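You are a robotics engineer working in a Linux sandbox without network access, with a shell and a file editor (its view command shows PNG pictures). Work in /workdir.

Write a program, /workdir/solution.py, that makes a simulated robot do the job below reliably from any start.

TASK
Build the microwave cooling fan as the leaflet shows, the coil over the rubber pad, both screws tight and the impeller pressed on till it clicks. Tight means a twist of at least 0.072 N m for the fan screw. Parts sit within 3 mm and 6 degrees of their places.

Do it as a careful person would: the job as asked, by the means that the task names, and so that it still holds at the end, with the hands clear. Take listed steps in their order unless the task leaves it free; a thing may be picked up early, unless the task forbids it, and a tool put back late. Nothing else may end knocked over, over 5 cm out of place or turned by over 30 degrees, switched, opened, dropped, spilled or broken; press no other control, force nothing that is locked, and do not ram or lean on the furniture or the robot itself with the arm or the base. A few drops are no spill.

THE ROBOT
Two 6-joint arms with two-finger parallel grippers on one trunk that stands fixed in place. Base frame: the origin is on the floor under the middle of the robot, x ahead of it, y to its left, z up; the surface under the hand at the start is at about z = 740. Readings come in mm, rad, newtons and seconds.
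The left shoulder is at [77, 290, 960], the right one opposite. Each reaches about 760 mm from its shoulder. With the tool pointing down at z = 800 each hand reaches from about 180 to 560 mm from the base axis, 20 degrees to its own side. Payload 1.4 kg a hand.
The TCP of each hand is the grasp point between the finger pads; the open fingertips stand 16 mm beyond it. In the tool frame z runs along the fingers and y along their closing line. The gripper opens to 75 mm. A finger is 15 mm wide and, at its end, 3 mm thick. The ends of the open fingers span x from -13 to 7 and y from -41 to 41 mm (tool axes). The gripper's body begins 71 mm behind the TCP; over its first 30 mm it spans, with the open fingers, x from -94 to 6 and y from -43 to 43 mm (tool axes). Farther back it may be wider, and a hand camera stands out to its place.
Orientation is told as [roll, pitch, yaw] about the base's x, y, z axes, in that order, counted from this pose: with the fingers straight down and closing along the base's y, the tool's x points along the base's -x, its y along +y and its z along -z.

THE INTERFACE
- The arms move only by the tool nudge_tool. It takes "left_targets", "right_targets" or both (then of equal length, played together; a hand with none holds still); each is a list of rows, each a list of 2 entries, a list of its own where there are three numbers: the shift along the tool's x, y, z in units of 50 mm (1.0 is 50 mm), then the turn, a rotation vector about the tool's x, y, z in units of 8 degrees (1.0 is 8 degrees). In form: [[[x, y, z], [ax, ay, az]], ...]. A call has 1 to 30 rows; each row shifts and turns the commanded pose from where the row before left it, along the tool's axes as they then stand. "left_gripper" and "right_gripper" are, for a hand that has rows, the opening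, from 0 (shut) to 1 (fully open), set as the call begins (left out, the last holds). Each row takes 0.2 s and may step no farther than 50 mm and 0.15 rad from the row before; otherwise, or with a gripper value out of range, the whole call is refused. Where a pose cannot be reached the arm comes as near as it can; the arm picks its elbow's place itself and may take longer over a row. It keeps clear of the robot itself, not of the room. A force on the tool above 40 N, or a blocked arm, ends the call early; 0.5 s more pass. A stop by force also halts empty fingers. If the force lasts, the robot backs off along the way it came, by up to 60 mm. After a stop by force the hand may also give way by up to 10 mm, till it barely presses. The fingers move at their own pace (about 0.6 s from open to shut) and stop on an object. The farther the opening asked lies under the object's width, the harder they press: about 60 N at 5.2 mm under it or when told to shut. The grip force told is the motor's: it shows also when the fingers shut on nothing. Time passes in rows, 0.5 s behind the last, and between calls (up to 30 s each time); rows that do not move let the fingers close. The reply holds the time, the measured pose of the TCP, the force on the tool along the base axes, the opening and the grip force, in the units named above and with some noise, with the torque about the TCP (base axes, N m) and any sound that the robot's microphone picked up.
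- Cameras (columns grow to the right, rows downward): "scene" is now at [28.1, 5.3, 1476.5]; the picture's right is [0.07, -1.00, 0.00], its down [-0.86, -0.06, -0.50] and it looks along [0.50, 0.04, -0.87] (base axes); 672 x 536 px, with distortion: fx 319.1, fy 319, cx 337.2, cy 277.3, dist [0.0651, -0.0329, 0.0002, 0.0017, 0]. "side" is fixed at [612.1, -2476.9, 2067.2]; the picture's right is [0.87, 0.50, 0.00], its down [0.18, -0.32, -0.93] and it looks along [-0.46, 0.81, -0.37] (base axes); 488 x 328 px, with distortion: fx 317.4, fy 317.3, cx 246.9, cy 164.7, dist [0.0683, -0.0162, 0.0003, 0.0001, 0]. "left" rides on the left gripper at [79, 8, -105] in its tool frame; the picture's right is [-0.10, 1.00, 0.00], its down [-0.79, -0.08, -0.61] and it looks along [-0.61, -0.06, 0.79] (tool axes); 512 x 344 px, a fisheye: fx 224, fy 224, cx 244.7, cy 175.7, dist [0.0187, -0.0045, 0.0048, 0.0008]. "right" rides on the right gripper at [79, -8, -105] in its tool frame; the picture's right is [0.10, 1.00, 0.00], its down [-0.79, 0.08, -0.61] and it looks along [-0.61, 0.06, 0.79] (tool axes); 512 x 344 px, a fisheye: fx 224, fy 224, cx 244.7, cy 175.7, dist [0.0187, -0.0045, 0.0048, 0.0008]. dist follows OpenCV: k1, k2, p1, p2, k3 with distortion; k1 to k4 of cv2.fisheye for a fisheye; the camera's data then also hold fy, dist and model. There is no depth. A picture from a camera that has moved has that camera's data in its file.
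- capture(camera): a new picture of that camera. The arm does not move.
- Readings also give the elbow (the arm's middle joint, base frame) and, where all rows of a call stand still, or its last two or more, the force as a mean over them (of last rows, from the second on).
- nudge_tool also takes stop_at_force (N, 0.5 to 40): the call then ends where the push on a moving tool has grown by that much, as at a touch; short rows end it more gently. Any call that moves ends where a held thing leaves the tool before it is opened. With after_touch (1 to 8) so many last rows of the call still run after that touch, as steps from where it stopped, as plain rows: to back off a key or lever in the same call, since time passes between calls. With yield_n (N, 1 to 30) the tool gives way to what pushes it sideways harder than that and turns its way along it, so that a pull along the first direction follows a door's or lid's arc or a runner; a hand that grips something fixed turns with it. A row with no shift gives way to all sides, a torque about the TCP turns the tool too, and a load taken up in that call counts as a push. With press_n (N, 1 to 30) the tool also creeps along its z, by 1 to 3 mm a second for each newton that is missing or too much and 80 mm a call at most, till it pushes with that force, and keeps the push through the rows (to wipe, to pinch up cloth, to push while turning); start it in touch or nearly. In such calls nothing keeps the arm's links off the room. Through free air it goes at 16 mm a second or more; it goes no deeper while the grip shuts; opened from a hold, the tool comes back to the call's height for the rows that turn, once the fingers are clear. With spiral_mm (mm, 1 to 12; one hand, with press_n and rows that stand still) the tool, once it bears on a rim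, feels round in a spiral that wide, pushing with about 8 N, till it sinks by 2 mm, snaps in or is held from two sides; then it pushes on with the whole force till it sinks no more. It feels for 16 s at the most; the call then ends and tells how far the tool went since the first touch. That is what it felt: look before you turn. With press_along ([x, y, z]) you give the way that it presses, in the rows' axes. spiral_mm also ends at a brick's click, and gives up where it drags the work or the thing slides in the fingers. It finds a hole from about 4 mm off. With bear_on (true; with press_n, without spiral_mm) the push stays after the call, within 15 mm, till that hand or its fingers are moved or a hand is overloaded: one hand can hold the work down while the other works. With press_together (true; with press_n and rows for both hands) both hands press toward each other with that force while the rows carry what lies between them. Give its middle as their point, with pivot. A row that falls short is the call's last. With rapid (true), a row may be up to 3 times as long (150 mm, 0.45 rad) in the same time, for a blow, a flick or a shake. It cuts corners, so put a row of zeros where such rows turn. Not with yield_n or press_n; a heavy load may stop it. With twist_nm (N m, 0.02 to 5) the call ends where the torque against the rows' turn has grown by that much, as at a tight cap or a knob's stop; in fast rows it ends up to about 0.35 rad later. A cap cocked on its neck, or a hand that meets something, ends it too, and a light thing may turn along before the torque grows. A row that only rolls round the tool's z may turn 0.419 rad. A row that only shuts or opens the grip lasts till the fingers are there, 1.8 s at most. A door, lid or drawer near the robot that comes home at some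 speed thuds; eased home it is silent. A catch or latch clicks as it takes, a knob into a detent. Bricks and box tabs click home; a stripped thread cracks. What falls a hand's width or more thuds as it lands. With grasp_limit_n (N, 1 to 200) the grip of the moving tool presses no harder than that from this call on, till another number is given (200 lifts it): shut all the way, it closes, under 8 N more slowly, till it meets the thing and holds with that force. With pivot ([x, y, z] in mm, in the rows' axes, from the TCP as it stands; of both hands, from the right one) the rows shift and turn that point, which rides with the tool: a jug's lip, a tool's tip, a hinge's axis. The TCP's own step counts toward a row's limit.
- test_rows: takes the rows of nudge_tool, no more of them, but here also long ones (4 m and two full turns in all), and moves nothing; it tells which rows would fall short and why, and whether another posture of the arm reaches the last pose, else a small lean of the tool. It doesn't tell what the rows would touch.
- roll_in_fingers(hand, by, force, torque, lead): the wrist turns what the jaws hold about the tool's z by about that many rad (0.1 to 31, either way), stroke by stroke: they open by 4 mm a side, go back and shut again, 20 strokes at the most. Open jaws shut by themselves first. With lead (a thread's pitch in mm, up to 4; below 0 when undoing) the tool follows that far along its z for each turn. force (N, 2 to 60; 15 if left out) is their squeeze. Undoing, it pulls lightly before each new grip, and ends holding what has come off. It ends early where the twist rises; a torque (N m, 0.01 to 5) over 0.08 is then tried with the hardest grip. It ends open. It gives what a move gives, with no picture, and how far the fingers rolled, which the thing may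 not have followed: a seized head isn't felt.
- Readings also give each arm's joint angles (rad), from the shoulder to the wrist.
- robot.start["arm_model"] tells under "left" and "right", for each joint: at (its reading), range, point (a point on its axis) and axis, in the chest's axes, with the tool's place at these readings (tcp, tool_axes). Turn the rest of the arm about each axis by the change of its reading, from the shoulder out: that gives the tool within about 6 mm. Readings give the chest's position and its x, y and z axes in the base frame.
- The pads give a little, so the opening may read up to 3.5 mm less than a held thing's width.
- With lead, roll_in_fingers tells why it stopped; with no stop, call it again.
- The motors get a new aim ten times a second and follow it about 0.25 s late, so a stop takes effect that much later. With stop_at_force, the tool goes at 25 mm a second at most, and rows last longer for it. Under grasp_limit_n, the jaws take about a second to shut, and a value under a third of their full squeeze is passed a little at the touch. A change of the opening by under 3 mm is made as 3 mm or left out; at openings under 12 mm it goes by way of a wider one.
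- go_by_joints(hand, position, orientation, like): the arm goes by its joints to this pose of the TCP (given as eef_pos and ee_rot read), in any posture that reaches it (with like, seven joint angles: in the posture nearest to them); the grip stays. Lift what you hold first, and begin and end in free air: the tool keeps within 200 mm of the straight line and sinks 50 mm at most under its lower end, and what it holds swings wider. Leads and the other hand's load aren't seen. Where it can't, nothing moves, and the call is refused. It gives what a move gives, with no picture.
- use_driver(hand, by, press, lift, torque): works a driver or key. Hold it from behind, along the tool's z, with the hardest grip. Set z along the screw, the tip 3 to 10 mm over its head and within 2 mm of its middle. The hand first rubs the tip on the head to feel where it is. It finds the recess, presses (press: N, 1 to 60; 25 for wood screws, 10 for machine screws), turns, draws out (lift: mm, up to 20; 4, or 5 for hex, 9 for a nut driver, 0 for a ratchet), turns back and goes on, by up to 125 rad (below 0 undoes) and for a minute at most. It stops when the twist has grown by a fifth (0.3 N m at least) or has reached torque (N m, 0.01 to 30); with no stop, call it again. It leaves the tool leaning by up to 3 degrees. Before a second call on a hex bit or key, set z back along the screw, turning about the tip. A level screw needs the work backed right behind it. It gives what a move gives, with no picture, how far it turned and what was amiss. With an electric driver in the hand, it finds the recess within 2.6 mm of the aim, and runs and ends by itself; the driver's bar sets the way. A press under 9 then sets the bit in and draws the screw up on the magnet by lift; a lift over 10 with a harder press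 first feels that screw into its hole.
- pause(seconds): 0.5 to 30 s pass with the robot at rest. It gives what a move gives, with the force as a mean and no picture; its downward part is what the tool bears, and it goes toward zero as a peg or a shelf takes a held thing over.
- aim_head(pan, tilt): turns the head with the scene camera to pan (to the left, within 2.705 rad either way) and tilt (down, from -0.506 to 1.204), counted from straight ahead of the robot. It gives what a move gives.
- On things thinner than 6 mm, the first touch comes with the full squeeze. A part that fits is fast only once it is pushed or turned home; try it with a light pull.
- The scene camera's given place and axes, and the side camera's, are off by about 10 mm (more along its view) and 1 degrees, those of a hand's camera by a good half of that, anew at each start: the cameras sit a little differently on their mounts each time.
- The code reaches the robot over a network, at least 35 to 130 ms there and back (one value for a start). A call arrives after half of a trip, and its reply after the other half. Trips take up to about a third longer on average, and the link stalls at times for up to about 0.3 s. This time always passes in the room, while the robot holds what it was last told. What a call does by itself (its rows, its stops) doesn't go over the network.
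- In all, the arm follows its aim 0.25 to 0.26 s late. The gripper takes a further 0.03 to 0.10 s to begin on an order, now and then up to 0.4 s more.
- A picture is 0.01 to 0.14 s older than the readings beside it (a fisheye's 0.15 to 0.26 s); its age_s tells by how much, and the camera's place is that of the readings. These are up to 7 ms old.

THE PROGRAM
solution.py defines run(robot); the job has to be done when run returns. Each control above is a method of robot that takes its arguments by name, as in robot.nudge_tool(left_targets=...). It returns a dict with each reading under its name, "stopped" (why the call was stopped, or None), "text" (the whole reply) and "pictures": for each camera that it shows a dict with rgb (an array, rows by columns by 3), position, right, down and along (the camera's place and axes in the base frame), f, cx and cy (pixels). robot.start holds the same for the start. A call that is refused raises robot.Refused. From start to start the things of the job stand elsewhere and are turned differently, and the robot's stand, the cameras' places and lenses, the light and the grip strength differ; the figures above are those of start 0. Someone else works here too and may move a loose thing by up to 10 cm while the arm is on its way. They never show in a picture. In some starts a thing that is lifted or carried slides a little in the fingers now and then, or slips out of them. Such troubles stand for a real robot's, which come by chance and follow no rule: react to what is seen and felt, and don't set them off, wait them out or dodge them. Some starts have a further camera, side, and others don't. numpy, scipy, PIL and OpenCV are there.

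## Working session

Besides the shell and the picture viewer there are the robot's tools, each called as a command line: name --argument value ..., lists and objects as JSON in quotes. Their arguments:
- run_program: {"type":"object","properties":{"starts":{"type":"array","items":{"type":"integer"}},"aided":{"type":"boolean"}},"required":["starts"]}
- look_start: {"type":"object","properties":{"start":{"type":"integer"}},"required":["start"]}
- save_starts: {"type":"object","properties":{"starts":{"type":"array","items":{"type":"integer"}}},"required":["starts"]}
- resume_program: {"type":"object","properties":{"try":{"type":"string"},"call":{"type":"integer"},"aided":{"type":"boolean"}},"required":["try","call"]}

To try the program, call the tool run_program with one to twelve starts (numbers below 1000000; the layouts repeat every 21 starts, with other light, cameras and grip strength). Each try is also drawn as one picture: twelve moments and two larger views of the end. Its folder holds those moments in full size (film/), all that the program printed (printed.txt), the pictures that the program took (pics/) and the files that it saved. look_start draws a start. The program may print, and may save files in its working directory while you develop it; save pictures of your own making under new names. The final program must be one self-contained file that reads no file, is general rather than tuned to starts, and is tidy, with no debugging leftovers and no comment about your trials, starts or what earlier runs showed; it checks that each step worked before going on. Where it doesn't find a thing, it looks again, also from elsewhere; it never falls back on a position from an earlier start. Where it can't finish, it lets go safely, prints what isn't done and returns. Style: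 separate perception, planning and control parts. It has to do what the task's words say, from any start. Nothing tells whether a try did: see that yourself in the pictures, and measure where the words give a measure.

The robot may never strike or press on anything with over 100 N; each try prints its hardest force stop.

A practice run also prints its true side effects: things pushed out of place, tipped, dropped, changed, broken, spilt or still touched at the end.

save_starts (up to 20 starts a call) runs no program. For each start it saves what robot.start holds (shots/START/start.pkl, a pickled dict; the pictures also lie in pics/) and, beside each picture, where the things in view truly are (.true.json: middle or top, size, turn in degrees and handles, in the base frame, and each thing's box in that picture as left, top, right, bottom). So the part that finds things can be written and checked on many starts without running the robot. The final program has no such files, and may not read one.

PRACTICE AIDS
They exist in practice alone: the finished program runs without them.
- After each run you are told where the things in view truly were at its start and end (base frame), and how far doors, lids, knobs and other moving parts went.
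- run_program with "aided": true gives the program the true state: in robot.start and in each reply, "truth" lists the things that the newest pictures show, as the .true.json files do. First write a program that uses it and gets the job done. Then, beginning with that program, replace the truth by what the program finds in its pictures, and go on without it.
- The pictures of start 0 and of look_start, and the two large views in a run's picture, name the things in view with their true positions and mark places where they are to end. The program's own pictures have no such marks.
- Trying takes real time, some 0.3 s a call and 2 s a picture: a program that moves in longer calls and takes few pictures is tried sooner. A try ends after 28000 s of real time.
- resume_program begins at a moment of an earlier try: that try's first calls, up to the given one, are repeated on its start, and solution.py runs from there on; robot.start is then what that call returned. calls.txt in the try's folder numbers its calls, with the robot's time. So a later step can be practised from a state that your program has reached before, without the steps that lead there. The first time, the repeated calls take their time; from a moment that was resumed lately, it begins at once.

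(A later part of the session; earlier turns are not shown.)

```bash
cd /workdir; cat src/45_bench.py
```

```text
# ======================================================================
# Perception: what stands where
# ======================================================================

class Bench:
    """What is known of the bench: the base with what is built on it, the loose parts and all else."""

    SEARCH_ORDER = (STATOR, IMPELLER, BLUE_BRIDGE, ROTOR, FLAT_BRIDGE, COLLAR, SPACER, GROMMET, SCREW)
    LANDMARKS = (BLUE_BRIDGE, FLAT_BRIDGE, COLLAR, SPACER, GROMMET)
    LEAST_SCORE, GOOD_FIT = 0.1, 0.58

    def __init__(self):
        self.base = None
        self.built = []
        self.loose = []
        self.vacated = []
        self.clutter = np.zeros(BENCH.size, np.float32)
        self.bare = np.zeros(BENCH.size, bool)

    @property
    def assembly(self):
        return [self.base] + [Thing(thing.part, self.base.frame @ thing.frame) for thing in self.built]

    @property
    def things(self):
        return self.assembly + self.loose

    @property
    def top(self):
        """How high the assembly stands over the table."""
        return max(apply(thing.frame, thing.part.shape.points)[:, 2].max() for thing in self.assembly) - TABLE_Z

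    def relief(self, without=None, lenient=False):
        """What the hands must clear. Lenient: whatever unknown lies close round the thing left out is taken as low."""
        clutter = self.clutter.copy()
        if lenient:
            clutter[(norm(BENCH.centres() - without.middle[:2]) < without.radius + 25) & (clutter < TABLE_Z + 33)] = 0
        return Relief([thing for thing in self.things if thing is not without], clutter, without)

    def foreseen(self, part):
        """The bench as it will be when the last part of this kind is due."""
        due = max(index for index, slot in enumerate(LEAFLET) if slot.part is part)
        later = copy.copy(self)
        later.built = [Thing(slot.part, slot.frame) for slot in LEAFLET[:due]]
        later.loose = [thing for thing in self.loose if any(slot.part is thing.part for slot in LEAFLET[due:])]
        return later

    def entry(self, slot):
        """Where a part's origin meets its guide as that truly stands, in the base's frame."""
        point = apply(slot.frame, (slot.entry - slot.seat) * UP)
        for thing, its_slot in zip(self.built, LEAFLET):
            if thing.part is slot.guide:
                return apply(thing.frame @ inverse(its_slot.frame), point)
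        return point

    def missing(self, part):
        """How many parts of this kind are neither built in nor known on the bench."""
        return sum(slot.part is part for slot in LEAFLET) - sum(thing.part is part for thing in self.things)

    def sight(self, picture, thing, held=None):
        """A thing in a picture, with the hand and whatever else may hide it."""
        camera = picture.camera
        screens = [(Hand.shape(round(picture.opening)), picture.tool)]
        way = thing.middle - camera[:3, 3]
        for other in self.things + [held] * (held is not None):
            offset = other.middle - camera[:3, 3]
            aside = norm(offset - way * np.clip(offset @ way / (way @ way), 0, 1))
            if aside < thing.radius + other.radius and (other.part is not thing.part or norm(offset - way) > 8):
                screens.append((other.part.shape, other.frame))
        return Sight(picture, thing.part.shape, camera, screens)

    def best_sights(self, pictures, thing, count):
        """The sights that show most of a thing, and from nearest."""
        distances = [norm(picture.camera[:3, 3] - thing.middle) for picture in pictures]
        sights = [(self.sight(picture, thing), d) for picture, d in zip(pictures, distances) if d < 560]
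        shown = np.array([len(sight.edges(thing.frame)[0]) for sight, _ in sights])
        merits = shown / np.array([d for _, d in sights]) ** 2
        return [sights[i][0] for i in np.argsort(-merits)[:count] if shown[i] > max(0.5 * shown.max(), 12)]

    def scout_base(self, sight):
        """Fits the base to one picture, however far off the arm's calibration may be."""
        near = Chart.around(self.base.middle, 145)
        frame = search(BASE, BASE.rest, [sight.picture], [sight.picture.clear], near, 1, np.arange(0, np.pi, 0.1))[0][1]
        way = unit(frame[:3, 3] - sight.camera[:3, 3])
        steps = np.vstack([lattice(2.5, 8, 8, 0) + depth * way for depth in (-20, 0, 20)])
        return max((locate([sight], frame @ turn(2, flip), steps, spread(10, 0.06), turn(2, [-0.05, 0, 0.05]),
                           (6, 5, 4, 3, 2, 2, 1.5, 1.5)) for flip in (0, np.pi)), key=lambda fit: fit.quality)

    def base_sightings(self, fits):
        """Those fits of the base, each with its sight, that are good and agree with its heading."""
        return [Sighting(sight.picture, self.base, inverse(sight.camera) @ fit.frame, 1.5 * fit.covariance) for sight, fit in fits
                if fit.quality > self.GOOD_FIT and abs(wrap(heading(fit.frame) - heading(self.base.frame))) < 0.5]

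    def find_base(self, pictures):
        """Finds the base wherever it stands. Returns its sightings, by which the arms may be calibrated."""
        rough = search(BASE, BASE.rest, pictures, [p.clear for p in pictures], BENCH, 1, np.arange(0, np.pi, 0.3))[0][1]
        former, self.base = self.base, Thing(BASE, rough)
        fits = [(sight, self.scout_base(sight)) for sight in self.best_sights(pictures, self.base, 14)]
        best = max((fit for _, fit in fits if fit.quality > self.GOOD_FIT), key=lambda fit: fit.quality * np.sqrt(fit.count), default=None)
        if best is None:
            self.base = former
            raise Failed("the fan's base is not to be seen")
        self.base.frame = planar(*best.frame[:2, 3], heading(best.frame))
        return self.base_sightings(fits)

    def refine(self, pictures, reach):
        """Calibrates the arms by the base and by the small flat parts, each sought this far from its place."""
        fits = []
        for sight in self.best_sights(pictures, self.base, 24):
            fit = locate([sight], self.base.frame, lattice(2, reach, reach, 0), spread(8, 0.04), reaches=(5, 4, 3, 2, 1.5, 1.5))
            fits.append((sight, fit if fit.quality > self.GOOD_FIT or self.loose else self.scout_base(sight)))
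        sightings = self.base_sightings(fits)
        for thing in [thing for thing in self.loose if thing.part in self.LANDMARKS]:
            for sight in self.best_sights(pictures, thing, 7):
                fit = locate([sight], thing.frame, lattice(1.5, 5, 5, 0), spread((4, 4, 0.1), (1e-3, 1e-3, 0.05)))
                way = inverse(fit.frame) @ sight.camera[:, 3]
                covariance = spread(0.003 * norm(way), 1.0)
                covariance[:3, :3] += 0.01 * np.outer(way[:3], way[:3])
                if fit.quality > 0.5:
                    sightings.append(Sighting(sight.picture, thing, inverse(sight.camera) @ fit.frame, covariance))
        if sightings:
            calibrate(sightings)

    def find(self, part, pictures, chart=BENCH, rests=None, ignored=()):
        """Adds those of the missing parts of a kind that the pictures show."""
        masks = [picture.beside([*self.things, *ignored]) for picture in pictures]
        rated = []
        for rest in rests or [part.rest]:
            for score, frame in search(part, rest, pictures, masks, chart, self.missing(part) + 5):
                thing = Thing(part, frame)
                sights = self.best_sights(pictures, thing, 4) if score > self.LEAST_SCORE else []
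                if sights:
                    quality = self.settle(thing, sights)
                    misled = sum(gone.part is part and norm(gone.middle - thing.middle) < 15 for gone in self.vacated)
                    rated.append((0.5 * score + quality - 0.02 * misled, thing))
                    DBG.append((part.name,score,quality,thing)) #DBG
        for merit, thing in sorted(rated, key=lambda pair: -pair[0]):
            if merit > 0.58 and self.missing(part) and all(norm(thing.middle - other.middle) > 9 for other in self.things):
                self.loose.append(thing)

    @staticmethod
    def settle(thing, sights):
        """Fits a thing that lies on the table to its sights. Returns how well they show it, each by itself."""
        if thing.part is SCREW:
            shines = sorted(locate_screw([sight], thing, 5)[1] for sight in sights)
            thing.frame = locate_screw(sights, thing, 6)[0]
            return 0.38 + 0.02 * min(shines[-2:][0] + 5, 0)
        tilt, swing = 0.12 if thing.part is STATOR else 1e-3, 4 / thing.radius * (thing.part.period > 0)
        turns = thing.swung(np.unique(np.array([-0.7, 0, 0.7]) * swing))
        doubt = spread((3, 3, 0.5 + 30 * tilt), (tilt, tilt, swing + 1e-3), thing.upright)
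        steps = lattice(2, 8, 8, 4) + 2 * UP if thing.part is STATOR else lattice(1.5, 5, 5, 0)
        thing.frame = locate(sights, thing.frame, steps, doubt, turns, (4, 3, 3, 2, 2, 1.5)).frame
        return np.mean([fit_pose([sight], thing.frame, spread(1.5, 1e-3), (3, 2, 1.5)).quality for sight in sights])

    def survey(self, pictures):
        """Finds the missing parts, and maps what else stands about."""
        for part in self.SEARCH_ORDER:
            if self.missing(part):
                self.find(part, pictures)
        self.clutter, self.bare = map_clutter(pictures, self.things)

    def remove(self, thing):
        """Notes that a loose thing is no longer where it was."""
        self.loose.remove(thing)
        self.vacated.append(Thing(thing.part, thing.frame))
        self.bare |= norm(BENCH.centres() - thing.middle[:2]) < thing.radius + 6

    def resight(self, thing, picture, reach):
        """A loose thing's pose by a close picture, sought this far from where it was; or None if it is not there."""
        sight, large = self.sight(picture, thing), thing.radius > 20
        if thing.part is SCREW:
            frame, shine = locate_screw([sight], thing, reach, HEADINGS if reach > 5 else np.arange(-2, 3) * 0.15)
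            seen('resight screw', sight, Fit(frame,0,shine/60,0), thing.frame) #DBG
            return frame if shine > 9 else None
        tilt = 0.05 if thing.part is STATOR else 0.012 if large else 1e-3
        swing = 0.1 * (thing.part.period > 0)
        doubt = spread((4, 4, 3 if large else 0.5), (tilt, tilt, swing + 1e-3), thing.upright)
        turns = thing.swung(np.unique(swing * lattice(0.5, reach / 8 + 0.5)))
        fit = locate([sight], thing.frame, lattice(1 + (reach > 12), reach, reach, 0), doubt, turns)
        seen('resight '+thing.part.name, sight, fit, thing.frame, 'colour %.2f'%colour_shown(sight, Thing(thing.part, fit.frame))) #DBG
        likeness = 0.2 if thing.part is FLAT_BRIDGE else colour_shown(sight, Thing(thing.part, fit.frame))
        if fit.quality < max(0.36 if large else 0.28, 0.57 - 0.6 * likeness):
            return None
        point = thing.part.grips[0].point
        sunk = (apply(thing.frame, point) - apply(fit.frame, point))[2]
        return along_ray(fit.frame, picture.camera[:3, 3], sunk * (thing.part is not STATOR), point)

    def follow(self, thing, picture, reaches=(4,)):
        """Betters a loose thing's pose, seeking it ever farther. Returns whether it is there."""
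        for reach in reaches:
            frame = self.resight(thing, picture, reach)
            if frame is not None:
                thing.frame = frame
                return True
        return False

    def sight_base(self, picture, held=None):
        """The base's pose as this picture shows it, with the arm's error at that posture; or None."""
        sight = self.sight(picture, self.base, held)
        fit = locate([sight], self.base.frame, lattice(1.5, 6, 6, 0), spread(4, 0.02), reaches=(5, 4, 3, 2, 2, 1.5, 1.5))
        seen('base', sight, fit, self.base.frame) #DBG
        if fit.quality < 0.42 or fit.count < 40:
            return None
        self.base.frame = planar(*fit.frame[:2, 3], heading(fit.frame))
        return fit.frame

    def sight_built(self, picture, base, thing, held=None):
        """Follows a built part within its play. Returns how much of the part's colour shows."""
        frame = base @ thing.frame
        sight = self.sight(picture, Thing(thing.part, frame), held)
        play = spread((0.3, 0.3, 0.1), (1e-3, 1e-3, 1e-3 + 0.02 * thing.part.keyed))
        fit = fit_pose([sight], frame, play, (3, 2, 2, 1.5, 1.5))
        colour = colour_shown(sight, Thing(thing.part, fit.frame))
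        seen('built '+thing.part.name, sight, fit, frame, 'colour %.2f'%colour) #DBG
        if fit.quality > 0.5:
            thing.frame = inverse(base) @ fit.frame
        return colour

    def shows_last_built(self, picture):
        """Whether a picture shows the colour of the part last put in; None if it does not show the base."""
        base = self.sight_base(picture)
        return None if base is None else bool(self.sight_built(picture, base, self.built[-1]) > 0.05)


def colour_shown(sight, thing):
    """How much of a thing's visible skin has one of its colours."""
    picture, shape = sight.picture, thing.part.shape
    points = shape.skin[::1 + len(shape.skin) // 1500]
    points = points[~shape.hides(apply(inverse(thing.frame), sight.camera[:3, 3]), points, -1.1)]
    pixels = picture.project(apply(inverse(sight.camera) @ thing.frame, points))
    columns, rows = np.rint(pixels[picture.inside(pixels)]).astype(int).T
    shares = np.maximum.reduce([picture.share(patch.colour) for patch in thing.part.patches])[rows, columns]
    clear = picture.clear[rows, columns]
    return (shares * clear / 255).sum() / (clear.sum() + 5)


@dataclass(eq=False)
class Load:
    """A part in a hand, with its pose in the tool's frame and the pose from which it was taken up."""

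    part: Part
    grip: Grip
    in_hand: np.ndarray
    origin: np.ndarray

    @property
    def least_opening(self):
        """An opening under which the pads cannot be holding the part."""
        return max(1.8, 0.7 * self.grip.width - 4)

    def at(self, tool):
        return Thing(self.part, tool @ self.in_hand)

    @property
    def points(self):
        skin = self.part.shape.skin
        return apply(self.in_hand, skin[::1 + len(skin) // 400])

    def resight(self, picture):
        """Follows the part where it has slid or swung between the pads. Its distance is not taken from the picture."""
        camera, down = picture.arm.calibration.mount, unit(-picture.tool[2, :3] * (1, 0, 1))
        sight = Sight(picture, self.part.shape, camera, [(Hand.shape(round(picture.opening, 1)), np.eye(4))])
        pivot = pose(self.in_hand[:3, :3].T @ np.c_[np.cross((0, 1, 0), down), (0, 1, 0), down], self.grip.point)
        swing = 0.008 if self.part.shape.ball[1] < 11 else 0.04
        doubt = spread((0.4, 0.2, 1.2), (0.008, swing, 0.008), pivot)
        ray = np.r_[unit(apply(inverse(self.in_hand), camera[:3, 3]) - self.grip.point), 0, 0, 0]
        loose = doubt + 4 * np.outer(ray, ray)
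        swings = pivot @ turn(1, np.arange(-2, 3) * 1.7 * swing) @ inverse(pivot)
        fit = fit_pose([sight], self.in_hand, loose, (3, 2, 2, 1.5, 1.5))
        overhang = (-(self.points - apply(self.in_hand, self.grip.point)) @ down).max()
        slid = locate([sight], self.in_hand, np.arange(-2, overhang + 6)[:, None] * down, loose, swings)
        best = slid if slid.quality > max(fit.quality + 0.15, 0.5) else fit
        twist, weights = to_twist(inverse(self.in_hand) @ best.frame), np.linalg.solve(doubt, ray)
        before = self.in_hand #DBG
        self.in_hand = self.in_hand @ from_twist(twist - ray * (weights @ twist) / (weights @ ray))
        seen('held '+self.part.name, sight, replace(best,frame=self.in_hand), before, 'slid' if best is slid else '', self.in_hand[:3,3]) #DBG

    def tip_is_hidden(self, picture):
        """Whether the blue bridge shows in the place of a held screw's tip, which is then in the hole."""
        points = apply(inverse(picture.arm.calibration.mount) @ self.in_hand, np.arange(1.0, 3.6, 0.5)[:, None] * UP)
        columns, rows = np.rint(picture.project(points)).astype(int).T
        say('    tip blue', picture.share(BLUE)[rows, columns]) #DBG
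        return picture.share(BLUE)[rows, columns].mean() > 80

    def settle_screw(self, picture):
        """Finds how a screw has skewed as the pads took its head. The bare table must lie behind it."""
        tool, head = picture.tool, shift(*self.grip.point)
        across = unit(np.cross((0, 1, 0), self.in_hand[:3, 2]))
        axes = head @ pose(self.in_hand[:3, :3].T @ np.c_[across, np.cross(self.in_hand[:3, 2], across), self.in_hand[:3, 2]])
        leans, slides = lattice(0.04, 0.33, 0), lattice(0.4, 1.3, 0.5, 2.1)
        frames = [tool @ self.in_hand @ axes @ from_twist(np.r_[0, 0, 0, lean, 0]) @ inverse(axes) for lean in leans]
        penalties = (norm(leans / 0.15) ** 2)[:, None] + norm(slides / (0.8, 0.4, 1.2)) ** 2
        sight = Sight(picture, SCREW.shape, picture.camera)
        frame, shine = locate_steel([sight], frames, slides @ (tool @ self.in_hand @ axes)[:3, :3].T, 0.3 * penalties)
        seen('settled screw', sight, Fit(frame,0,shine/60,0), tool @ self.in_hand, 'lean', rotation_vector((inverse(tool@self.in_hand@axes)@frame@axes)[:3,:3])) #DBG
        self.in_hand = inverse(tool) @ frame
```

```bash
cd /workdir; cat src/50_plan.py
```

```text
# ======================================================================
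# Planning: free space
# ======================================================================

class Relief:
    """The heights of all that stands on the bench, to keep the hands clear of it."""

    # Grades of clearance: the room (mm) round the fingers and round the hand's casing.
    GRADES = ((1.5, 5.0), (3.0, 8.0), (5.0, 12.0), (8.0, 16.0))
    PENALTY = np.array([np.inf, 3.0, 1.2, 0.3, 0.0])

    def __init__(self, things, clutter, vacated=None):
        self.heights = clutter.copy()
        for thing in things:
            points = apply(thing.frame, thing.part.shape.skin)
            np.maximum.at(self.heights, BENCH.cells(points), points[:, 2].astype(np.float32))
        if vacated is not None:
            footprint = np.zeros(BENCH.size, np.uint8)
            cells = BENCH.cells(apply(vacated.frame, vacated.part.shape.skin))
            footprint[cells] = 1
            self.heights[footprint > 0] = 0

    @lru_cache(maxsize=12)
    def widened(self, room):
        return cv2.dilate(self.heights, BENCH.disc(room + 0.6))

    def clears(self, points, room):
        return (points[..., 2] > self.widened(room)[BENCH.cells(points)] + room / 4).all(-1)

    def grade(self, tools, opening):
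        """From 0, where the hand would hit something, to 4, where it has ample room."""
        fingers, casing = apply(tools, Hand.finger_points(round(opening))), apply(tools, Hand.casing_points())
        above = casing[..., 2].min(-1) - TABLE_Z
        return sum(self.clears(fingers, near) & self.clears(casing, far) & (above > far) for near, far in self.GRADES)


SHOULDER = np.eye(6)[1]
FOLDED = (-0.14, 2.06, 1.12, np.pi / 2, 0.0)


def joint_line(start, end):
    return np.linspace(start, end, 3 + int(np.abs(end - start).max() / 0.05))


def straight(calibration, start, end):
    """Joint angles along a straight line of the hand, or None where it is out of reach."""
    twist = to_twist(inverse(start) @ end)
    shares = np.linspace(0, 1, 3 + int(max(norm(twist[:3]), 300 * norm(twist[3:])) / 8))
    path, margins = calibration.joints(np.array([blend(start, end, share) for share in shares]))
    return path if margins.min() > 0.01 else None


def raised(calibration, tool, height):
    """The pose this much higher: straight up as far as that is in easy reach, and the rest by the shoulder."""
    shares = np.linspace(1, 0, 9)
    joints, margins = calibration.joints(np.array([moved(tool, share * height * UP) for share in shares]))
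    k = np.argmax(margins >= min(margins[-1], 0.07))
    return calibration.tool(joints[k] + SHOULDER * (1 - shares[k]) * height / calibration.kinematics.jacobian(joints[k])[2, 1])


def plan_transit(calibration, relief, start, end, opening, load=None):
    """A way from one posture to another that keeps the hand and its load over everything, or else the highest way."""
    def is_free(path, grade, room):
        tools = calibration.tool(path)
        points = apply(tools, Hand.finger_points(round(opening))[::9] if load is None else load.points)
        return (calibration.kinematics.margin(path).min() > least_margin and relief.grade(tools, opening).min() >= grade
                and relief.clears(points, room).all() and points[..., 2].min() > TABLE_Z + room)

    def ways(detour):
        for first, second in sorted(itertools.product((0.0, 0.08, 0.16, 0.28, 0.45), repeat=2), key=sum):
            stops = [start, start - first * SHOULDER, *detour, end - second * SHOULDER, end]
            up, *across, down = (joint_line(*pair) for pair in zip(stops, stops[1:]))
            yield up, np.vstack(across), down

    least_margin = min(0.015, *calibration.kinematics.margin(np.array([start, end]))) - 0.008
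    folded = [np.r_[np.clip(q[0], -0.9, 0.9), FOLDED] for q in (start, end)]
    for (grade, room), detour in itertools.product(((4, 14.0), (2, 8.0), (1, 2.0)), ([], folded)):
        for up, across, down in ways(detour):
            if is_free(across, grade, room) and (grade == 1 or is_free(np.vstack([up[1:], down[:-1]]), 1, 2.0)):
                return np.vstack([up, across, down])
    say('    NO FREE WAY') #DBG
    return np.vstack(max(ways(folded), key=lambda way: np.minimum(calibration.kinematics.margin(way[1]), 0).sum() * 1e3
                         + calibration.tool(way[1])[:, 2, 3].min()))


def plan_view(arm, target, relief, distance, earlier=()):
    """A posture in which the camera looks at the target, as unlike the earlier postures as may be; or None."""
    tools = (turn(2, HEADINGS)[:, None] @ turn(1, np.arange(-1.0, 0.4, 0.15)) @ TOOL_DOWN).reshape(-1, 4, 4)
    sight = unit(np.array([-0.2, 0.0, 1.0]))
    tools[:, :3, 3] = target - apply(tools, arm.calibration.mount[:3, 3] + distance * sight)
    joints, margins = arm.calibration.joints(tools)
    costs = 2 + 2 * (tools[:, 2, :3] @ sight) + 0.1 * norm(joints - arm.joints) + 0.03 / np.maximum(margins, 0.01)
    if len(earlier):
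        costs -= np.minimum(norm((joints[:, None] - earlier) * (2, 1, 1, 1, 1, 0.5)).min(1), 1.5)
    usable = (margins > 0.08) & (Hand.lowest(tools, Hand.FULL_OPENING) > TABLE_Z + 35)
    if usable.any():
        usable[usable] = relief.grade(moved(tools[usable], -20 * UP), Hand.FULL_OPENING) == 4
    return joints[usable][costs[usable].argmin()] if usable.any() else None


# ======================================================================
# Planning: grasps
# ======================================================================

@dataclass
class Grasp:
    """How a hand takes a thing: the thing's pose in the tool's frame, and how wide the fingers come."""

    arm: object
    thing: Thing
    grip: Grip
    in_hand: np.ndarray
    on_table: bool = False
    askew: float = 0.0
    opening: float = 0.0
    cost: float = 0.0

    @property
    def tool(self):
        return self.thing.frame @ inverse(self.in_hand)

    @property
    def bend(self):
        return self.arm.kinematics.bend(self.arm.calibration.joints(self.tool)[0])

    @property
    def span(self):
        """How wide the thing is between the open fingers."""
        points = apply(self.in_hand, self.thing.part.shape.skin)
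        return 2 * np.abs(points[np.abs(points[:, 0]) < 10, 1]).max() if self.askew else self.grip.width

    @property
    def held(self):
        """The thing's pose in the tool's frame once the fingers are shut."""
        return self.grip.squared(self.in_hand) if self.askew else self.in_hand


@dataclass
class Transfer:
    """A grasp and the pose to which it brings the thing: into its slot, or to a better place on the table.

    A grasp without a grip drags the thing there.
    """

    grasp: Grasp
    goal: np.ndarray
    cost: float
    relay: bool = False


PITCHES = np.r_[-0.8, -0.76, np.arange(-0.7, 0.75, 0.1)]
MOST_TILT = 0.83
PICK_HOVER = 32.0
PLACE_HOVER = 20.0
RELEASE_ROOM = 7.0
DRAG = 45.0
HANDY_SPOT = np.array([340.0, 0.0])


def closing_lines(frame, grip, rough):
    """The ways in which the pads may close."""
    if grip.axis is None:
        lines = np.c_[np.cos(HEADINGS), np.sin(HEADINGS)] @ frame[:3, :2].T
    else:
        lines = frame[:3, grip.axis] * np.array([[1]] if grip.one_way and not rough else [[1], [-1]])
    return lines[np.abs(lines[:, 2]) < 0.45]


def list_grasps(arm, thing, rough):
    grasps = []
    for grip in thing.part.grips:
        for askew, line in itertools.product(lattice(0.25, grip.swivel * rough)[:, 0], closing_lines(thing.frame, grip, rough)):
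            line = apply(turn(2, askew), line)
            down = unit(line * line[2] - UP)
            point = thing.middle if askew else apply(thing.frame, grip.point)
            tools = pose(np.c_[np.cross(line, down), line, down], point) @ turn(1, PITCHES) @ shift(*-Hand.PAD)
            depths = TABLE_Z - Hand.lowest(tools, grip.width)
            grasps += [Grasp(arm, thing, grip, inverse(moved(tool, depth * UP * (depth > -2))) @ thing.frame, depth > -2, askew)
                       for tool, depth in zip(tools, depths)]
    return grasps


def posture_cost(arm, tools, rise, precise=False):
    """What speaks against these poses of the hand, each with the line above it; infinite if out of reach."""
    joints, margins = arm.calibration.joints(tools)
    above, margins_above = arm.calibration.joints(moved(tools, rise * UP))
    margins = np.minimum(margins, margins_above)
    tilt = np.arccos(np.clip(-tools[..., 2, 2], -1, 1))
    stretch = np.maximum(1 - np.minimum(arm.kinematics.bend(joints), arm.kinematics.bend(above)) / 0.7, 0)
    wrung = np.maximum(np.abs(joints[..., 5]) - 1.6, 0)
    costs = 0.04 / np.maximum(margins, 0.025) + tilt ** 2 + (16 if precise else 4) * stretch ** 2 + 20 * wrung ** 2 + mishap_cost(arm, joints)
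    return np.where(margins > 0.025, costs, np.inf), joints


def mishap_cost(arm, joints):
    """Grows for postures like those in which something has gone wrong."""
    return sum(2.5 * np.exp(-norm((joints - mishap) / (0.15, 0.3, 0.5, 0.4, 0.4, 0.6)) ** 2) for mishap in arm.mishaps)


def usable_grasps(arm, thing, relief, rough=False):
    """The grasps that this arm reaches, each with the opening that leaves most room."""
    usable = []
    for (grip, askew), group in itertools.groupby(list_grasps(arm, thing, rough), lambda grasp: (grasp.grip, grasp.askew)):
        grasps = list(group)
        tools = thing.frame @ inverse(np.array([grasp.in_hand for grasp in grasps]))
        costs = posture_cost(arm, tools, PICK_HOVER)[0] + grip.cost + abs(askew)
        near = np.flatnonzero(np.isfinite(costs))
        if len(near):
            openings = np.minimum(grasps[0].span + np.array([22, 15, 10]), Hand.FULL_OPENING)
            penalties = np.array([Relief.PENALTY[relief.grade(moved(tools[near], 2 * UP), opening)] for opening in openings])
            usable += [replace(grasps[i], opening=openings[each.argmin()], cost=costs[i] + each.min())
                       for i, each in zip(near, penalties.T) if np.isfinite(each.min())]
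    return usable


def plan_transfer(grasps, goals, relief, rise, goal_costs=0.0, precise=False):
    """The best pair of a grasp, all being by one arm, and a goal pose of the thing; or None."""
    if not grasps:
        return None
    tools = goals @ inverse(np.array([grasp.held for grasp in grasps]))[:, None]
    costs, joints = posture_cost(grasps[0].arm, tools, rise, precise)
    costs += np.array([grasp.cost for grasp in grasps])[:, None] + goal_costs
    if precise:
        tilts = np.arccos(np.clip(-tools[..., 2, 2], -1, 1))
        steep = np.maximum(tilts - 0.45, 0) * (grasps[0].thing.part is not SCREW)
        costs += np.where(tilts < MOST_TILT, 0.6 * np.cos(joints[..., 5]) ** 2 + 18 * steep ** 2, np.inf)
    widths = np.array([grasp.grip.width for grasp in grasps])
    best = Transfer(None, None, np.inf)
    order = np.argsort(costs, axis=None)[:3000]
    for batch in np.array_split(order, 1 + len(order) // 100):
        rows, columns = np.unravel_index(batch, costs.shape)
        totals = costs[rows, columns]
        if not totals[0] < best.cost:
            break
        for width in set(widths[rows[np.isfinite(totals)]]):
            same = (widths[rows] == width) & np.isfinite(totals)
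            opening = min(width + RELEASE_ROOM, Hand.FULL_OPENING)
            grades = relief.grade(moved(tools[rows[same], columns[same]], 4 * UP), opening)
            totals[same] += Relief.PENALTY[grades] * (0.6 if precise else 1)
        k = totals.argmin()
        if totals[k] < best.cost:
            best = Transfer(grasps[rows[k]], goals[columns[k]], totals[k])
    return best if best.grasp else None


def plan_fitting(grasps, slot, bench, relief):
    """The best way to bring a thing straight into its slot, or None."""
    angles = np.arange(0, 2 * np.pi - 0.01, slot.part.period) if slot.part.keyed else HEADINGS
    rise = bench.top + PLACE_HOVER - slot.seat
    return plan_transfer(grasps, bench.base.frame @ slot.frame @ turn(2, angles), relief, rise, precise=True)


def free_spots(bench, relief, radius, count):
    """Roomy places on the bare table that both arms reach well."""
    centres = BENCH.centres()
    room = depth_inside(bench.bare & (relief.heights == 0)) - radius
    costs = norm(centres - HANDY_SPOT) / 120 - np.minimum(room, 45) / 15 + 100 * (room < 12)
    spots = []
    for _ in range(count):
        spots.append(centres[np.unravel_index(costs.argmin(), costs.shape)])
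        costs[norm(centres - spots[-1]) < 110] = np.inf
    return spots


def lying(part, spot, yaw):
    """A part at rest on the table with its middle over this spot."""
    thing = Thing(part, planar(0, 0, yaw) @ part.rest)
    return Thing(part, moved(thing.frame, np.r_[spot - thing.middle[:2], 0]))


def present_grasp(arm):
    return Grasp(arm, arm.load.at(arm.tool), arm.load.grip, arm.load.in_hand)


def plan_parking(arm, bench):
    """A pose on the bare table for the load of this arm, or else the place from which it was taken."""
    part, relief = arm.load.part, bench.relief()
    spots = free_spots(bench, relief, part.shape.ball[1], 3)
    goals = np.array([lying(part, spot, yaw).frame for spot in spots for yaw in HEADINGS])
    transfer = plan_transfer([present_grasp(arm)], goals, relief, PICK_HOVER)
    return transfer.goal if transfer else arm.load.origin


def plan_relay(grasp_sets, arms, bench, relief, slot):
    """The best way to set a thing down where it is easier to bring into its slot, or None."""
    part, goals, goal_costs = slot.part, [], []
    is_round = not part.keyed and lean(part.rest) < 1
    for spot in free_spots(bench, relief, part.shape.ball[1], 2):
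        for index, yaw in enumerate(HEADINGS):
            thing = lying(part, spot, yaw)
            if index == 0 or not is_round:
                onward = cheapest(plan_fitting(usable_grasps(arm, thing, relief), slot, bench, relief) for arm in arms)
            goals.append(thing.frame)
            goal_costs.append(2 * onward.cost if onward else 24.0)
    best = cheapest(plan_transfer(grasps, np.array(goals), relief, PICK_HOVER, np.array(goal_costs)) for grasps in grasp_sets)
    return best and replace(best, relay=True, cost=0.5 * best.cost + 0.7)


def plan_drag(arm, thing, relief):
    """The best way to pull a small thing nearer with the shut fingers, set down behind it; or None."""
    outward, skin = unit((thing.middle - arm.kinematics.root) * (1, 1, 0)), apply(thing.frame, thing.part.shape.skin)
    pulls = np.linspace(0, DRAG, 4)[:, None] * outward
    if thing.radius > 35 or not relief.clears(skin + UP - pulls[1:, None], 3.0).all():
        return None
    far_side = ((skin - thing.middle) @ outward).max()
    behind = planar(*(thing.middle + (far_side + 7) * outward)[:2], np.arctan2(outward[1], outward[0]))
    tools = behind @ turn(1, -np.arange(0.4, 1.0, 0.05))[:, None] @ turn(2, HEADINGS) @ TOOL_DOWN @ shift(0, 0, -Hand.TIP)
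    tools = tools.reshape(-1, 4, 4)
    tools[:, 2, 3] += TABLE_Z - Hand.lowest(tools, 0)
    joints, margins = arm.calibration.joints(tools)
    grades = np.min([relief.grade(moved(tools, 2 * UP - pull), 0) for pull in pulls], 0)
    costs = 0.1 / np.maximum(margins, 0.015) + tools[:, 2, 2] + Relief.PENALTY[grades] + mishap_cost(arm, joints)
    costs[margins < 0.015] = np.inf
    if np.isfinite(costs.min()):
        grasp = Grasp(arm, thing, None, inverse(tools[costs.argmin()]) @ thing.frame, on_table=True)
        return Transfer(grasp, moved(thing.frame, -pulls[-1]), costs.min(), relay=True)
    return None


def plan_gathering(arms, bench):
    """A drag for a part that is out of easy reach, or will be once the assembly has grown; or None."""
    for thing in bench.loose:
        relief = bench.foreseen(thing.part).relief(thing, lenient=True)
        grasps = (grasp for arm in arms for grasp in usable_grasps(arm, thing, relief, rough=True))
        if not any(grasp.cost < 4.5 and grasp.bend > 0.55 for grasp in grasps):
            transfer = cheapest(plan_drag(arm, thing, bench.relief(thing, lenient=True)) for arm in arms)
            if transfer:
                return transfer
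    return None


def plan_clearing(arms, bench, thing, reach):
    """The best way to move aside a heavier loose part that lies within this reach of a thing, or None."""
    points = apply(thing.frame, thing.part.shape.skin[::5])
    for other in bench.loose:
        if other.part.mass > thing.part.mass and other.part.shape.distance(apply(inverse(other.frame), points)).min() < reach:
            relief, slot = bench.relief(other, lenient=True), next(slot for slot in LEAFLET if slot.part is other.part)
            transfer = plan_relay([usable_grasps(arm, other, relief, rough=True) for arm in arms], arms, bench, relief, slot)
            if transfer:
                return transfer
    return None


def plan_taking(arms, bench, things, slot, detours):
    """The best way to bring one of these things into the slot, or to a better place unless it has had its detours; or None."""
    options = []
    for lenient, relay in itertools.product((False, True), repeat=2):
        for thing in things:
            relief = bench.relief(thing, lenient)
            sets = [usable_grasps(arm, thing, relief, rough=relay) for arm in arms]
            best = (plan_relay(sets, arms, bench, relief, slot) if relay and any(sets) else
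                    cheapest(plan_fitting(grasps, slot, bench, relief) for grasps in sets))
            options.append(best and replace(best, cost=best.cost + lenient + 1.5 * detours * relay))
        if cheapest(options) and cheapest(options).cost < 2.2 + 1.5 * relay + lenient:
            break
    return cheapest(options)


def plan_fetch(arms, bench, slot, detours):
    """The best next move toward filling a slot, or None. What lies on the part is moved off it first."""
    things = [thing for thing in bench.loose if thing.part is slot.part]
    return (cheapest(plan_clearing(arms, bench, thing, 1.0) for thing in things)
            or plan_taking(arms, bench, things, slot, detours)
            or cheapest(plan_drag(arm, thing, bench.relief(thing, lenient=True)) for arm in arms for thing in things)
            or cheapest(plan_clearing(arms, bench, thing, 50.0) for thing in things))


def cheapest(transfers):
    return min(filter(None, transfers), key=lambda transfer: transfer.cost, default=None)


def least_seen(arm, bench, pictures):
    """The place on this arm's side of the bench where one more picture adds most."""
    centres = BENCH.centres()
    sharpness = np.sqrt(BENCH.fuse(pictures, [picture.clear for picture in pictures], BARE, 1)[1])
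    table = (cv2.blur(bench.bare.astype(np.float32), (41, 41)) > 0.4) & (norm(centres - bench.base.middle[:2]) < 440)
    own = table & (centres[..., 1] * np.sign(arm.kinematics.root[1]) > -20)
    gain = cv2.blur(own * np.maximum(1 - sharpness, 0) ** 2, (111, 111))
    gain[~own | (norm(centres - arm.kinematics.root[:2]) > 640)] = 0
    return np.r_[centres[np.unravel_index(gain.argmax(), gain.shape)], TABLE_Z]
```

```bash
cd /workdir; cat src/24_parts.py src/22_hand.py
```

```text
POST_X = 22.5
MOTOR_Y = -2.7
POST_TOP = 72.0
PLATE_TOP = 12.0
SHANK = 13.0
SCREW_HEAD = 4.6


def base_shape():
    shape = Shape(spacing=4.0).block(list(itertools.product((-69.2, 69.2), (-56.8, 56.8), (0, PLATE_TOP))))
    shape.rectangle((-69.2, 69.2), (-56.8, 56.8), PLATE_TOP, rounding=3)
    shape.rectangle((-35.3, 35.3), (-50.9, -38.6), PLATE_TOP)
    shape.box((-11.7, 11.7), (24.7, 40.0), (PLATE_TOP, 33.3))
    for x in (-POST_X, POST_X):
        shape.cylinder(x, MOTOR_Y, (PLATE_TOP, POST_TOP), 3.95, hole=1.9)
    return shape


def ring_shape(radius, hole):
    return Shape(1.5).cylinder(0, 0, (0.5, 9.75), radius, hole)


def bridge_shape(hole):
    shape = Shape().block(list(itertools.product((-29.5, 29.5), (-9, 9), (0, 8))))
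    for z in (0, 8):
        shape.rectangle((-30.5, 30.5), (-9, 9), z, rounding=5.2)
        for quarter, (x, y) in enumerate(((1, 1), (-1, 1), (-1, -1), (1, -1))):
            shape.circle(25.3 * x, 3.8 * y, z, 5.2, arc=(quarter * np.pi / 2, (quarter + 1) * np.pi / 2))
    return shape.circle(-POST_X, 0, 8, hole).circle(POST_X, 0, 8, hole)


def rotor_shape():
    shape = Shape().circle(0, 0, 81.5, 2.2).circle(0, 0, 41, 12.4)
    for zs, radius in (((0, 13), 3), ((13, 21), 6.3), ((21, 40), 13.4), ((41, 48.5), 6.25), ((48.5, 80.6), 3.05)):
        shape.cylinder(0, 0, zs, radius)
    return shape


def stator_shape():
    shape = Shape(2.5).box((-29.5, 29.5), (-20.5, 18.3), (0, 20), rounding=1).circle(0, 0, 20, 14.6)
    for side in (-1, 1):
        shape.circle(side * POST_X, 0, 20, 4.4)
        shape.box(sorted((side * 19.2, side * 29.5)), (18.3, 42.3), (2, 18))
        shape.box(sorted((side * 16.8, side * 19.2)), (19.3, 48.8), (-4.8, 24.8))
        shape.line((side * 6.3, 25, 24.3), (side * 6.3, 42, 24.3))
    return shape.block(list(itertools.product((-16.8, 16.8), (21.3, 46.8), (-3, 24))))


def screw_shape():
    return Shape(1.2).cylinder(0, 0, (0, SHANK), 2.2).cylinder(0, 0, (SHANK, SHANK + SCREW_HEAD), 4.3)


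def impeller_shape():
    shape = Shape(3.0).cylinder(0, 0, (0, 26), 11.3)
    radii, angles, heights = np.array([(11.3, -0.61, 3.3), (29.4, -0.51, 3.3), (48.1, -0.40, 3.3), (52.2, -0.16, 6.6),
                                       (52.2, 0.21, 11.8), (48.4, 0.45, 15.1), (29.4, 0.40, 15.1), (11.3, 0.35, 15.1)]).T
    for blade in np.arange(5) * 0.4 * np.pi:
        outline = np.c_[radii * np.cos(angles + blade), radii * np.sin(angles + blade), heights]
        shape.line(*outline).block(np.vstack([outline - 1.5 * UP, outline - 2.0 * UP]))
    return shape


@dataclass(frozen=True)
class Grip:
    """Where the pads meet a part. The closing line is its x or y axis (0, 1), or any way across a round part.

    To merely bring the part nearer, a grip may be taken the other way round even if it is for one way only,
    and the line may be askew by the swivel: the part turns as the fingers shut.
    """

    point: tuple
    width: float
    axis: int = None
    cost: float = 0.0
    swivel: float = 0.0
    one_way: bool = False

    def squared(self, in_hand):
        """The part's pose in the tool's frame once the pads have centred it and squared it up."""
        axes, closing = in_hand[:3, :3], np.array([0.0, 1.0, 0.0])
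        across = unit(closing - axes[1, 2] * axes[:, 2]) if self.axis is None else axes[:, self.axis]
        squaring = unit(np.cross(across * np.sign(across[1]), closing)) * np.arccos(min(abs(across[1]), 1))
        point = apply(in_hand, self.point)
        return pose(rotation(squaring), point * (1, 0, 1)) @ shift(*-point) @ in_hand


@dataclass(frozen=True)
class Colour:
    """Ranges of brightness, redness and blueness, counted from the bare table's."""

    brightness: tuple = (-9, 9)
    redness: tuple = (-9, 9)
    blueness: tuple = (-9, 9)


BARE = Colour((-0.45, 0.3), (-0.05, 0.06), (-0.07, 0.055))
STEEL = Colour((-0.5, 9), (-0.18, 0), (0.12, 0.32))
IRON = Colour((-1.4, 0), (-0.18, 0.02), (0.08, 0.35))
GREY = Colour((-1.6, 9), (-0.16, 0.04), (0.04, 0.3))
CREAM = Colour((0.1, 9), (-0.16, 0), (0.05, 0.19))
BLACK = Colour((-9, -0.95), (-0.2, 0.15), (-0.1, 0.4))
BLUE = Colour(blueness=(0.33, 9))
RED = Colour(redness=(0.33, 9), blueness=(-0.15, 9))
WOOD = Colour((-0.8, 0.4), (0.08, 0.3), (-0.45, -0.1))
YELLOW = Colour(blueness=(-9, -0.3))


@dataclass(frozen=True)
class Patch:
    """A part's colour as seen from above, at which height it shows, and over which range of the part's y."""

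    colour: Colour
    height: float
    ys: tuple = (-99, 99)


@dataclass(eq=False)
class Part:
    """A kind of part. Its origin is the middle of its underside, where it meets its guide."""

    name: str
    shape: Shape
    patches: tuple
    grips: tuple = ()
    period: float = 0.0
    mass: float = 0.01
    soft: bool = False
    rest: np.ndarray = field(default_factory=lambda: np.eye(4))

    @property
    def keyed(self):
        """Whether it has to be turned the right way to fit."""
        return self.period >= np.pi


BRIDGE_GRIPS = (Grip((0, 0, 4), 18, axis=1, swivel=1.0), Grip((0, 0, 4), 61, axis=0, cost=0.5))
RING_GRIPS = (Grip((0, 0, 5), 14),)

BASE = Part("base", base_shape(), (Patch(STEEL, PLATE_TOP),), period=2 * np.pi)
GROMMET = Part("grommet", ring_shape(8.9, 4.4), (Patch(BLACK, 6),), (Grip((0, 0, 5), 18),), soft=True)
SPACER = Part("spacer", ring_shape(6.8, 4.55), (Patch(YELLOW, 6),), RING_GRIPS)
COLLAR = Part("collar", ring_shape(6.9, 3.5), (Patch(RED, 6),), RING_GRIPS)
FLAT_BRIDGE = Part("flat bridge", bridge_shape(4.5).circle(0, 0, 8, 5.6).circle(0, 0, 8, 3.4), (Patch(STEEL, 7),),
                   BRIDGE_GRIPS, np.pi, 0.03)
BLUE_BRIDGE = Part("blue bridge", bridge_shape(2.9).cylinder(0, 0, (8, 12), 7.8, hole=3.2), (Patch(BLUE, 7),),
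                   BRIDGE_GRIPS, np.pi, 0.03)
ROTOR = Part("rotor", rotor_shape(), (Patch(GREY, 28), Patch(GREY, 37)), (Grip((0, 0, 60), 6),), mass=0.08)
STATOR = Part("stator", stator_shape(), (Patch(IRON, 20, (-21, 18)), Patch(YELLOW, 27, (23, 45))),
              (Grip((0, 7, 11), 59, axis=0), Grip((0, 13.2, 11), 67.3, axis=1, cost=2.0)), 2 * np.pi, 0.3,
              rest=shift(0, 0, 2.8) @ turn(0, 0.135))
SCREW = Part("screw", screw_shape(), (Patch(GREY, 4),), (Grip((0, 0, 16.5), 8.6, axis=1, swivel=1.5, one_way=True),),
             rest=shift(0, 0, 3.6) @ turn(1, 1.38) @ shift(0, 0, -9))
IMPELLER = Part("impeller", impeller_shape(), (Patch(CREAM, 10),), (Grip((0, 0, 23), 22.6),), 0.4 * np.pi, 0.03)


@dataclass(frozen=True)
class Slot:
    """A part's place: what guides it in, its x on the base, its height where it meets the guide and when home."""

    part: Part
    guide: Part
    x: float
    entry: float
    seat: float

    @property
    def frame(self):
        return shift(self.x, MOTOR_Y, self.seat)


def on_both_posts(part, guide, entry, seat):
    return [Slot(part, guide, x, entry, seat) for x in (-POST_X, POST_X)]


SHAFT_TOP = 99.3
BRIDGE_TOP = 76.0
SCREW_HOME = 61.6
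THREAD_PITCH = 0.8
LEAFLET = [
    *on_both_posts(GROMMET, BASE, POST_TOP, 12),
    Slot(FLAT_BRIDGE, BASE, 0, POST_TOP, 22),
    *on_both_posts(SPACER, BASE, POST_TOP, 30),
    Slot(ROTOR, FLAT_BRIDGE, 0, 30, 17.8),
    Slot(STATOR, BASE, 0, POST_TOP, 39),
    *on_both_posts(SPACER, BASE, POST_TOP, 58),
    Slot(BLUE_BRIDGE, ROTOR, 0, SHAFT_TOP, 68),
    *on_both_posts(SCREW, BLUE_BRIDGE, BRIDGE_TOP, 66),
    Slot(COLLAR, ROTOR, 0, SHAFT_TOP, 80),
    Slot(IMPELLER, ROTOR, 0, SHAFT_TOP, 90),
]


@dataclass(eq=False)
class Thing:
    """One part, where it is thought to be."""

    part: Part
    frame: np.ndarray

    @property
    def middle(self):
        return apply(self.frame, self.part.shape.ball[0])

    @property
    def radius(self):
        return self.part.shape.ball[1]

    @property
    def upright(self):
        """A frame in the thing, at its middle, with the axes of the room."""
        return pose(self.frame[:3, :3].T, self.part.shape.ball[0])

    def swung(self, angles):
        """Twists of the thing about the vertical through its middle."""
        return self.upright @ turn(2, angles) @ inverse(self.upright)

class Hand:
    """The gripper in the tool's frame."""

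    TIP = 16.0
    FRONT = 6.5
    BACK = -4.2
    SKIN = 1.0
    PAD = np.array([0.0, 0.0, 12.0])
    FULL_OPENING = 75.0
    # Up the finger: z, its thickness, the x of its back edge and how far its inner face recedes.
    PROFILE = np.array([[TIP, 2.65, BACK, 0.0], [4.0, 4.75, -15.5, 0.0], [-12.0, 7.55, -30.0, 0.9],
                        [-29.0, 14.6, -45.2, 1.9], [-50.0, 23.2, -64.0, 3.0], [-58.0, 24.5, -72.0, 3.0]])
    CASING = [((-94, 7), (-45, 45), (-101, -70)), ((-78, -10), (-34, 34), (-235, -101)), ((-76, 7), (-45, 45), (-70, -57)),
              ((55, 102), (-31, 31), (-142, -90)), ((-10, 75), (-22, 22), (-150, -122))]
    CORNERS = np.array([corner for extent in CASING for corner in itertools.product(*extent)], float)

    @classmethod
    def finger(cls, opening, side, levels):
        """Corners of one finger, four at each of the chosen levels of the profile."""
        return np.array([[(x, side * (opening / 2 + y), z) for x, y in
                          ((cls.FRONT, gap), (cls.FRONT, thick), (back, thick), (back, gap))]
                         for z, thick, back, gap in cls.PROFILE[levels]])

    @classmethod
    @lru_cache(maxsize=64)
    def shape(cls, opening):
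        shape = Shape()
        for side in (-1, 1):
            corners = cls.finger(opening, side, slice(None))
            shape.block(corners[:3].reshape(-1, 3)).block(corners[2:].reshape(-1, 3))
            shape.line(corners[0, 0], *corners[:5, 1])
            if opening > 30:
                shape.line(corners[0, 0], *corners[:4, 3])
        wide = max(45, opening / 2 + 25)
        shape.block(list(itertools.product((-94, 7), (-wide, wide), (-72, -57))))
        shape.block(list(itertools.product((-12, 7), (-opening / 2 - 1, opening / 2 + 1), (-57, -45))))
        for extent in cls.CASING[:2]:
            shape.block(list(itertools.product(*extent)))
        return shape

    @classmethod
    @lru_cache(maxsize=64)
    def finger_points(cls, opening):
        """Points all over the fingers, densest at their ends."""
        points = []
        for side in (-1, 1):
            corners = cls.finger(opening, side, slice(None))
            for z in np.r_[16:-12:-4, -12:-60:-7.5]:
                ring = np.apply_along_axis(lambda c: np.interp(-z, -cls.PROFILE[:, 0], c), 0, corners)
                spacing = 4 + (cls.TIP - z) / 14
                points += [ring, *(between(a, b, spacing) for a, b in zip(ring, np.roll(ring, 1, 0)))]
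        return np.vstack(points)

    @classmethod
    @lru_cache(maxsize=1)
    def casing_points(cls):
        points = []
        for extent in cls.CASING:
            grid = np.meshgrid(*(np.linspace(a, b, 2 + int((b - a) / 16)) for a, b in extent), indexing="ij")
            grid = np.stack(grid, -1).reshape(-1, 3)
            points.append(grid[(grid[..., None] == extent).any((1, 2))])
        return np.vstack(points)

    @classmethod
    def lowest(cls, tools, opening):
        """The height of the lowest corner of the fingertips."""
        corners = np.vstack([cls.finger(opening, side, [0])[0] for side in (-1, 1)]) + (0, 0, cls.SKIN)
        return apply(tools, corners)[..., 2].min(-1)
```

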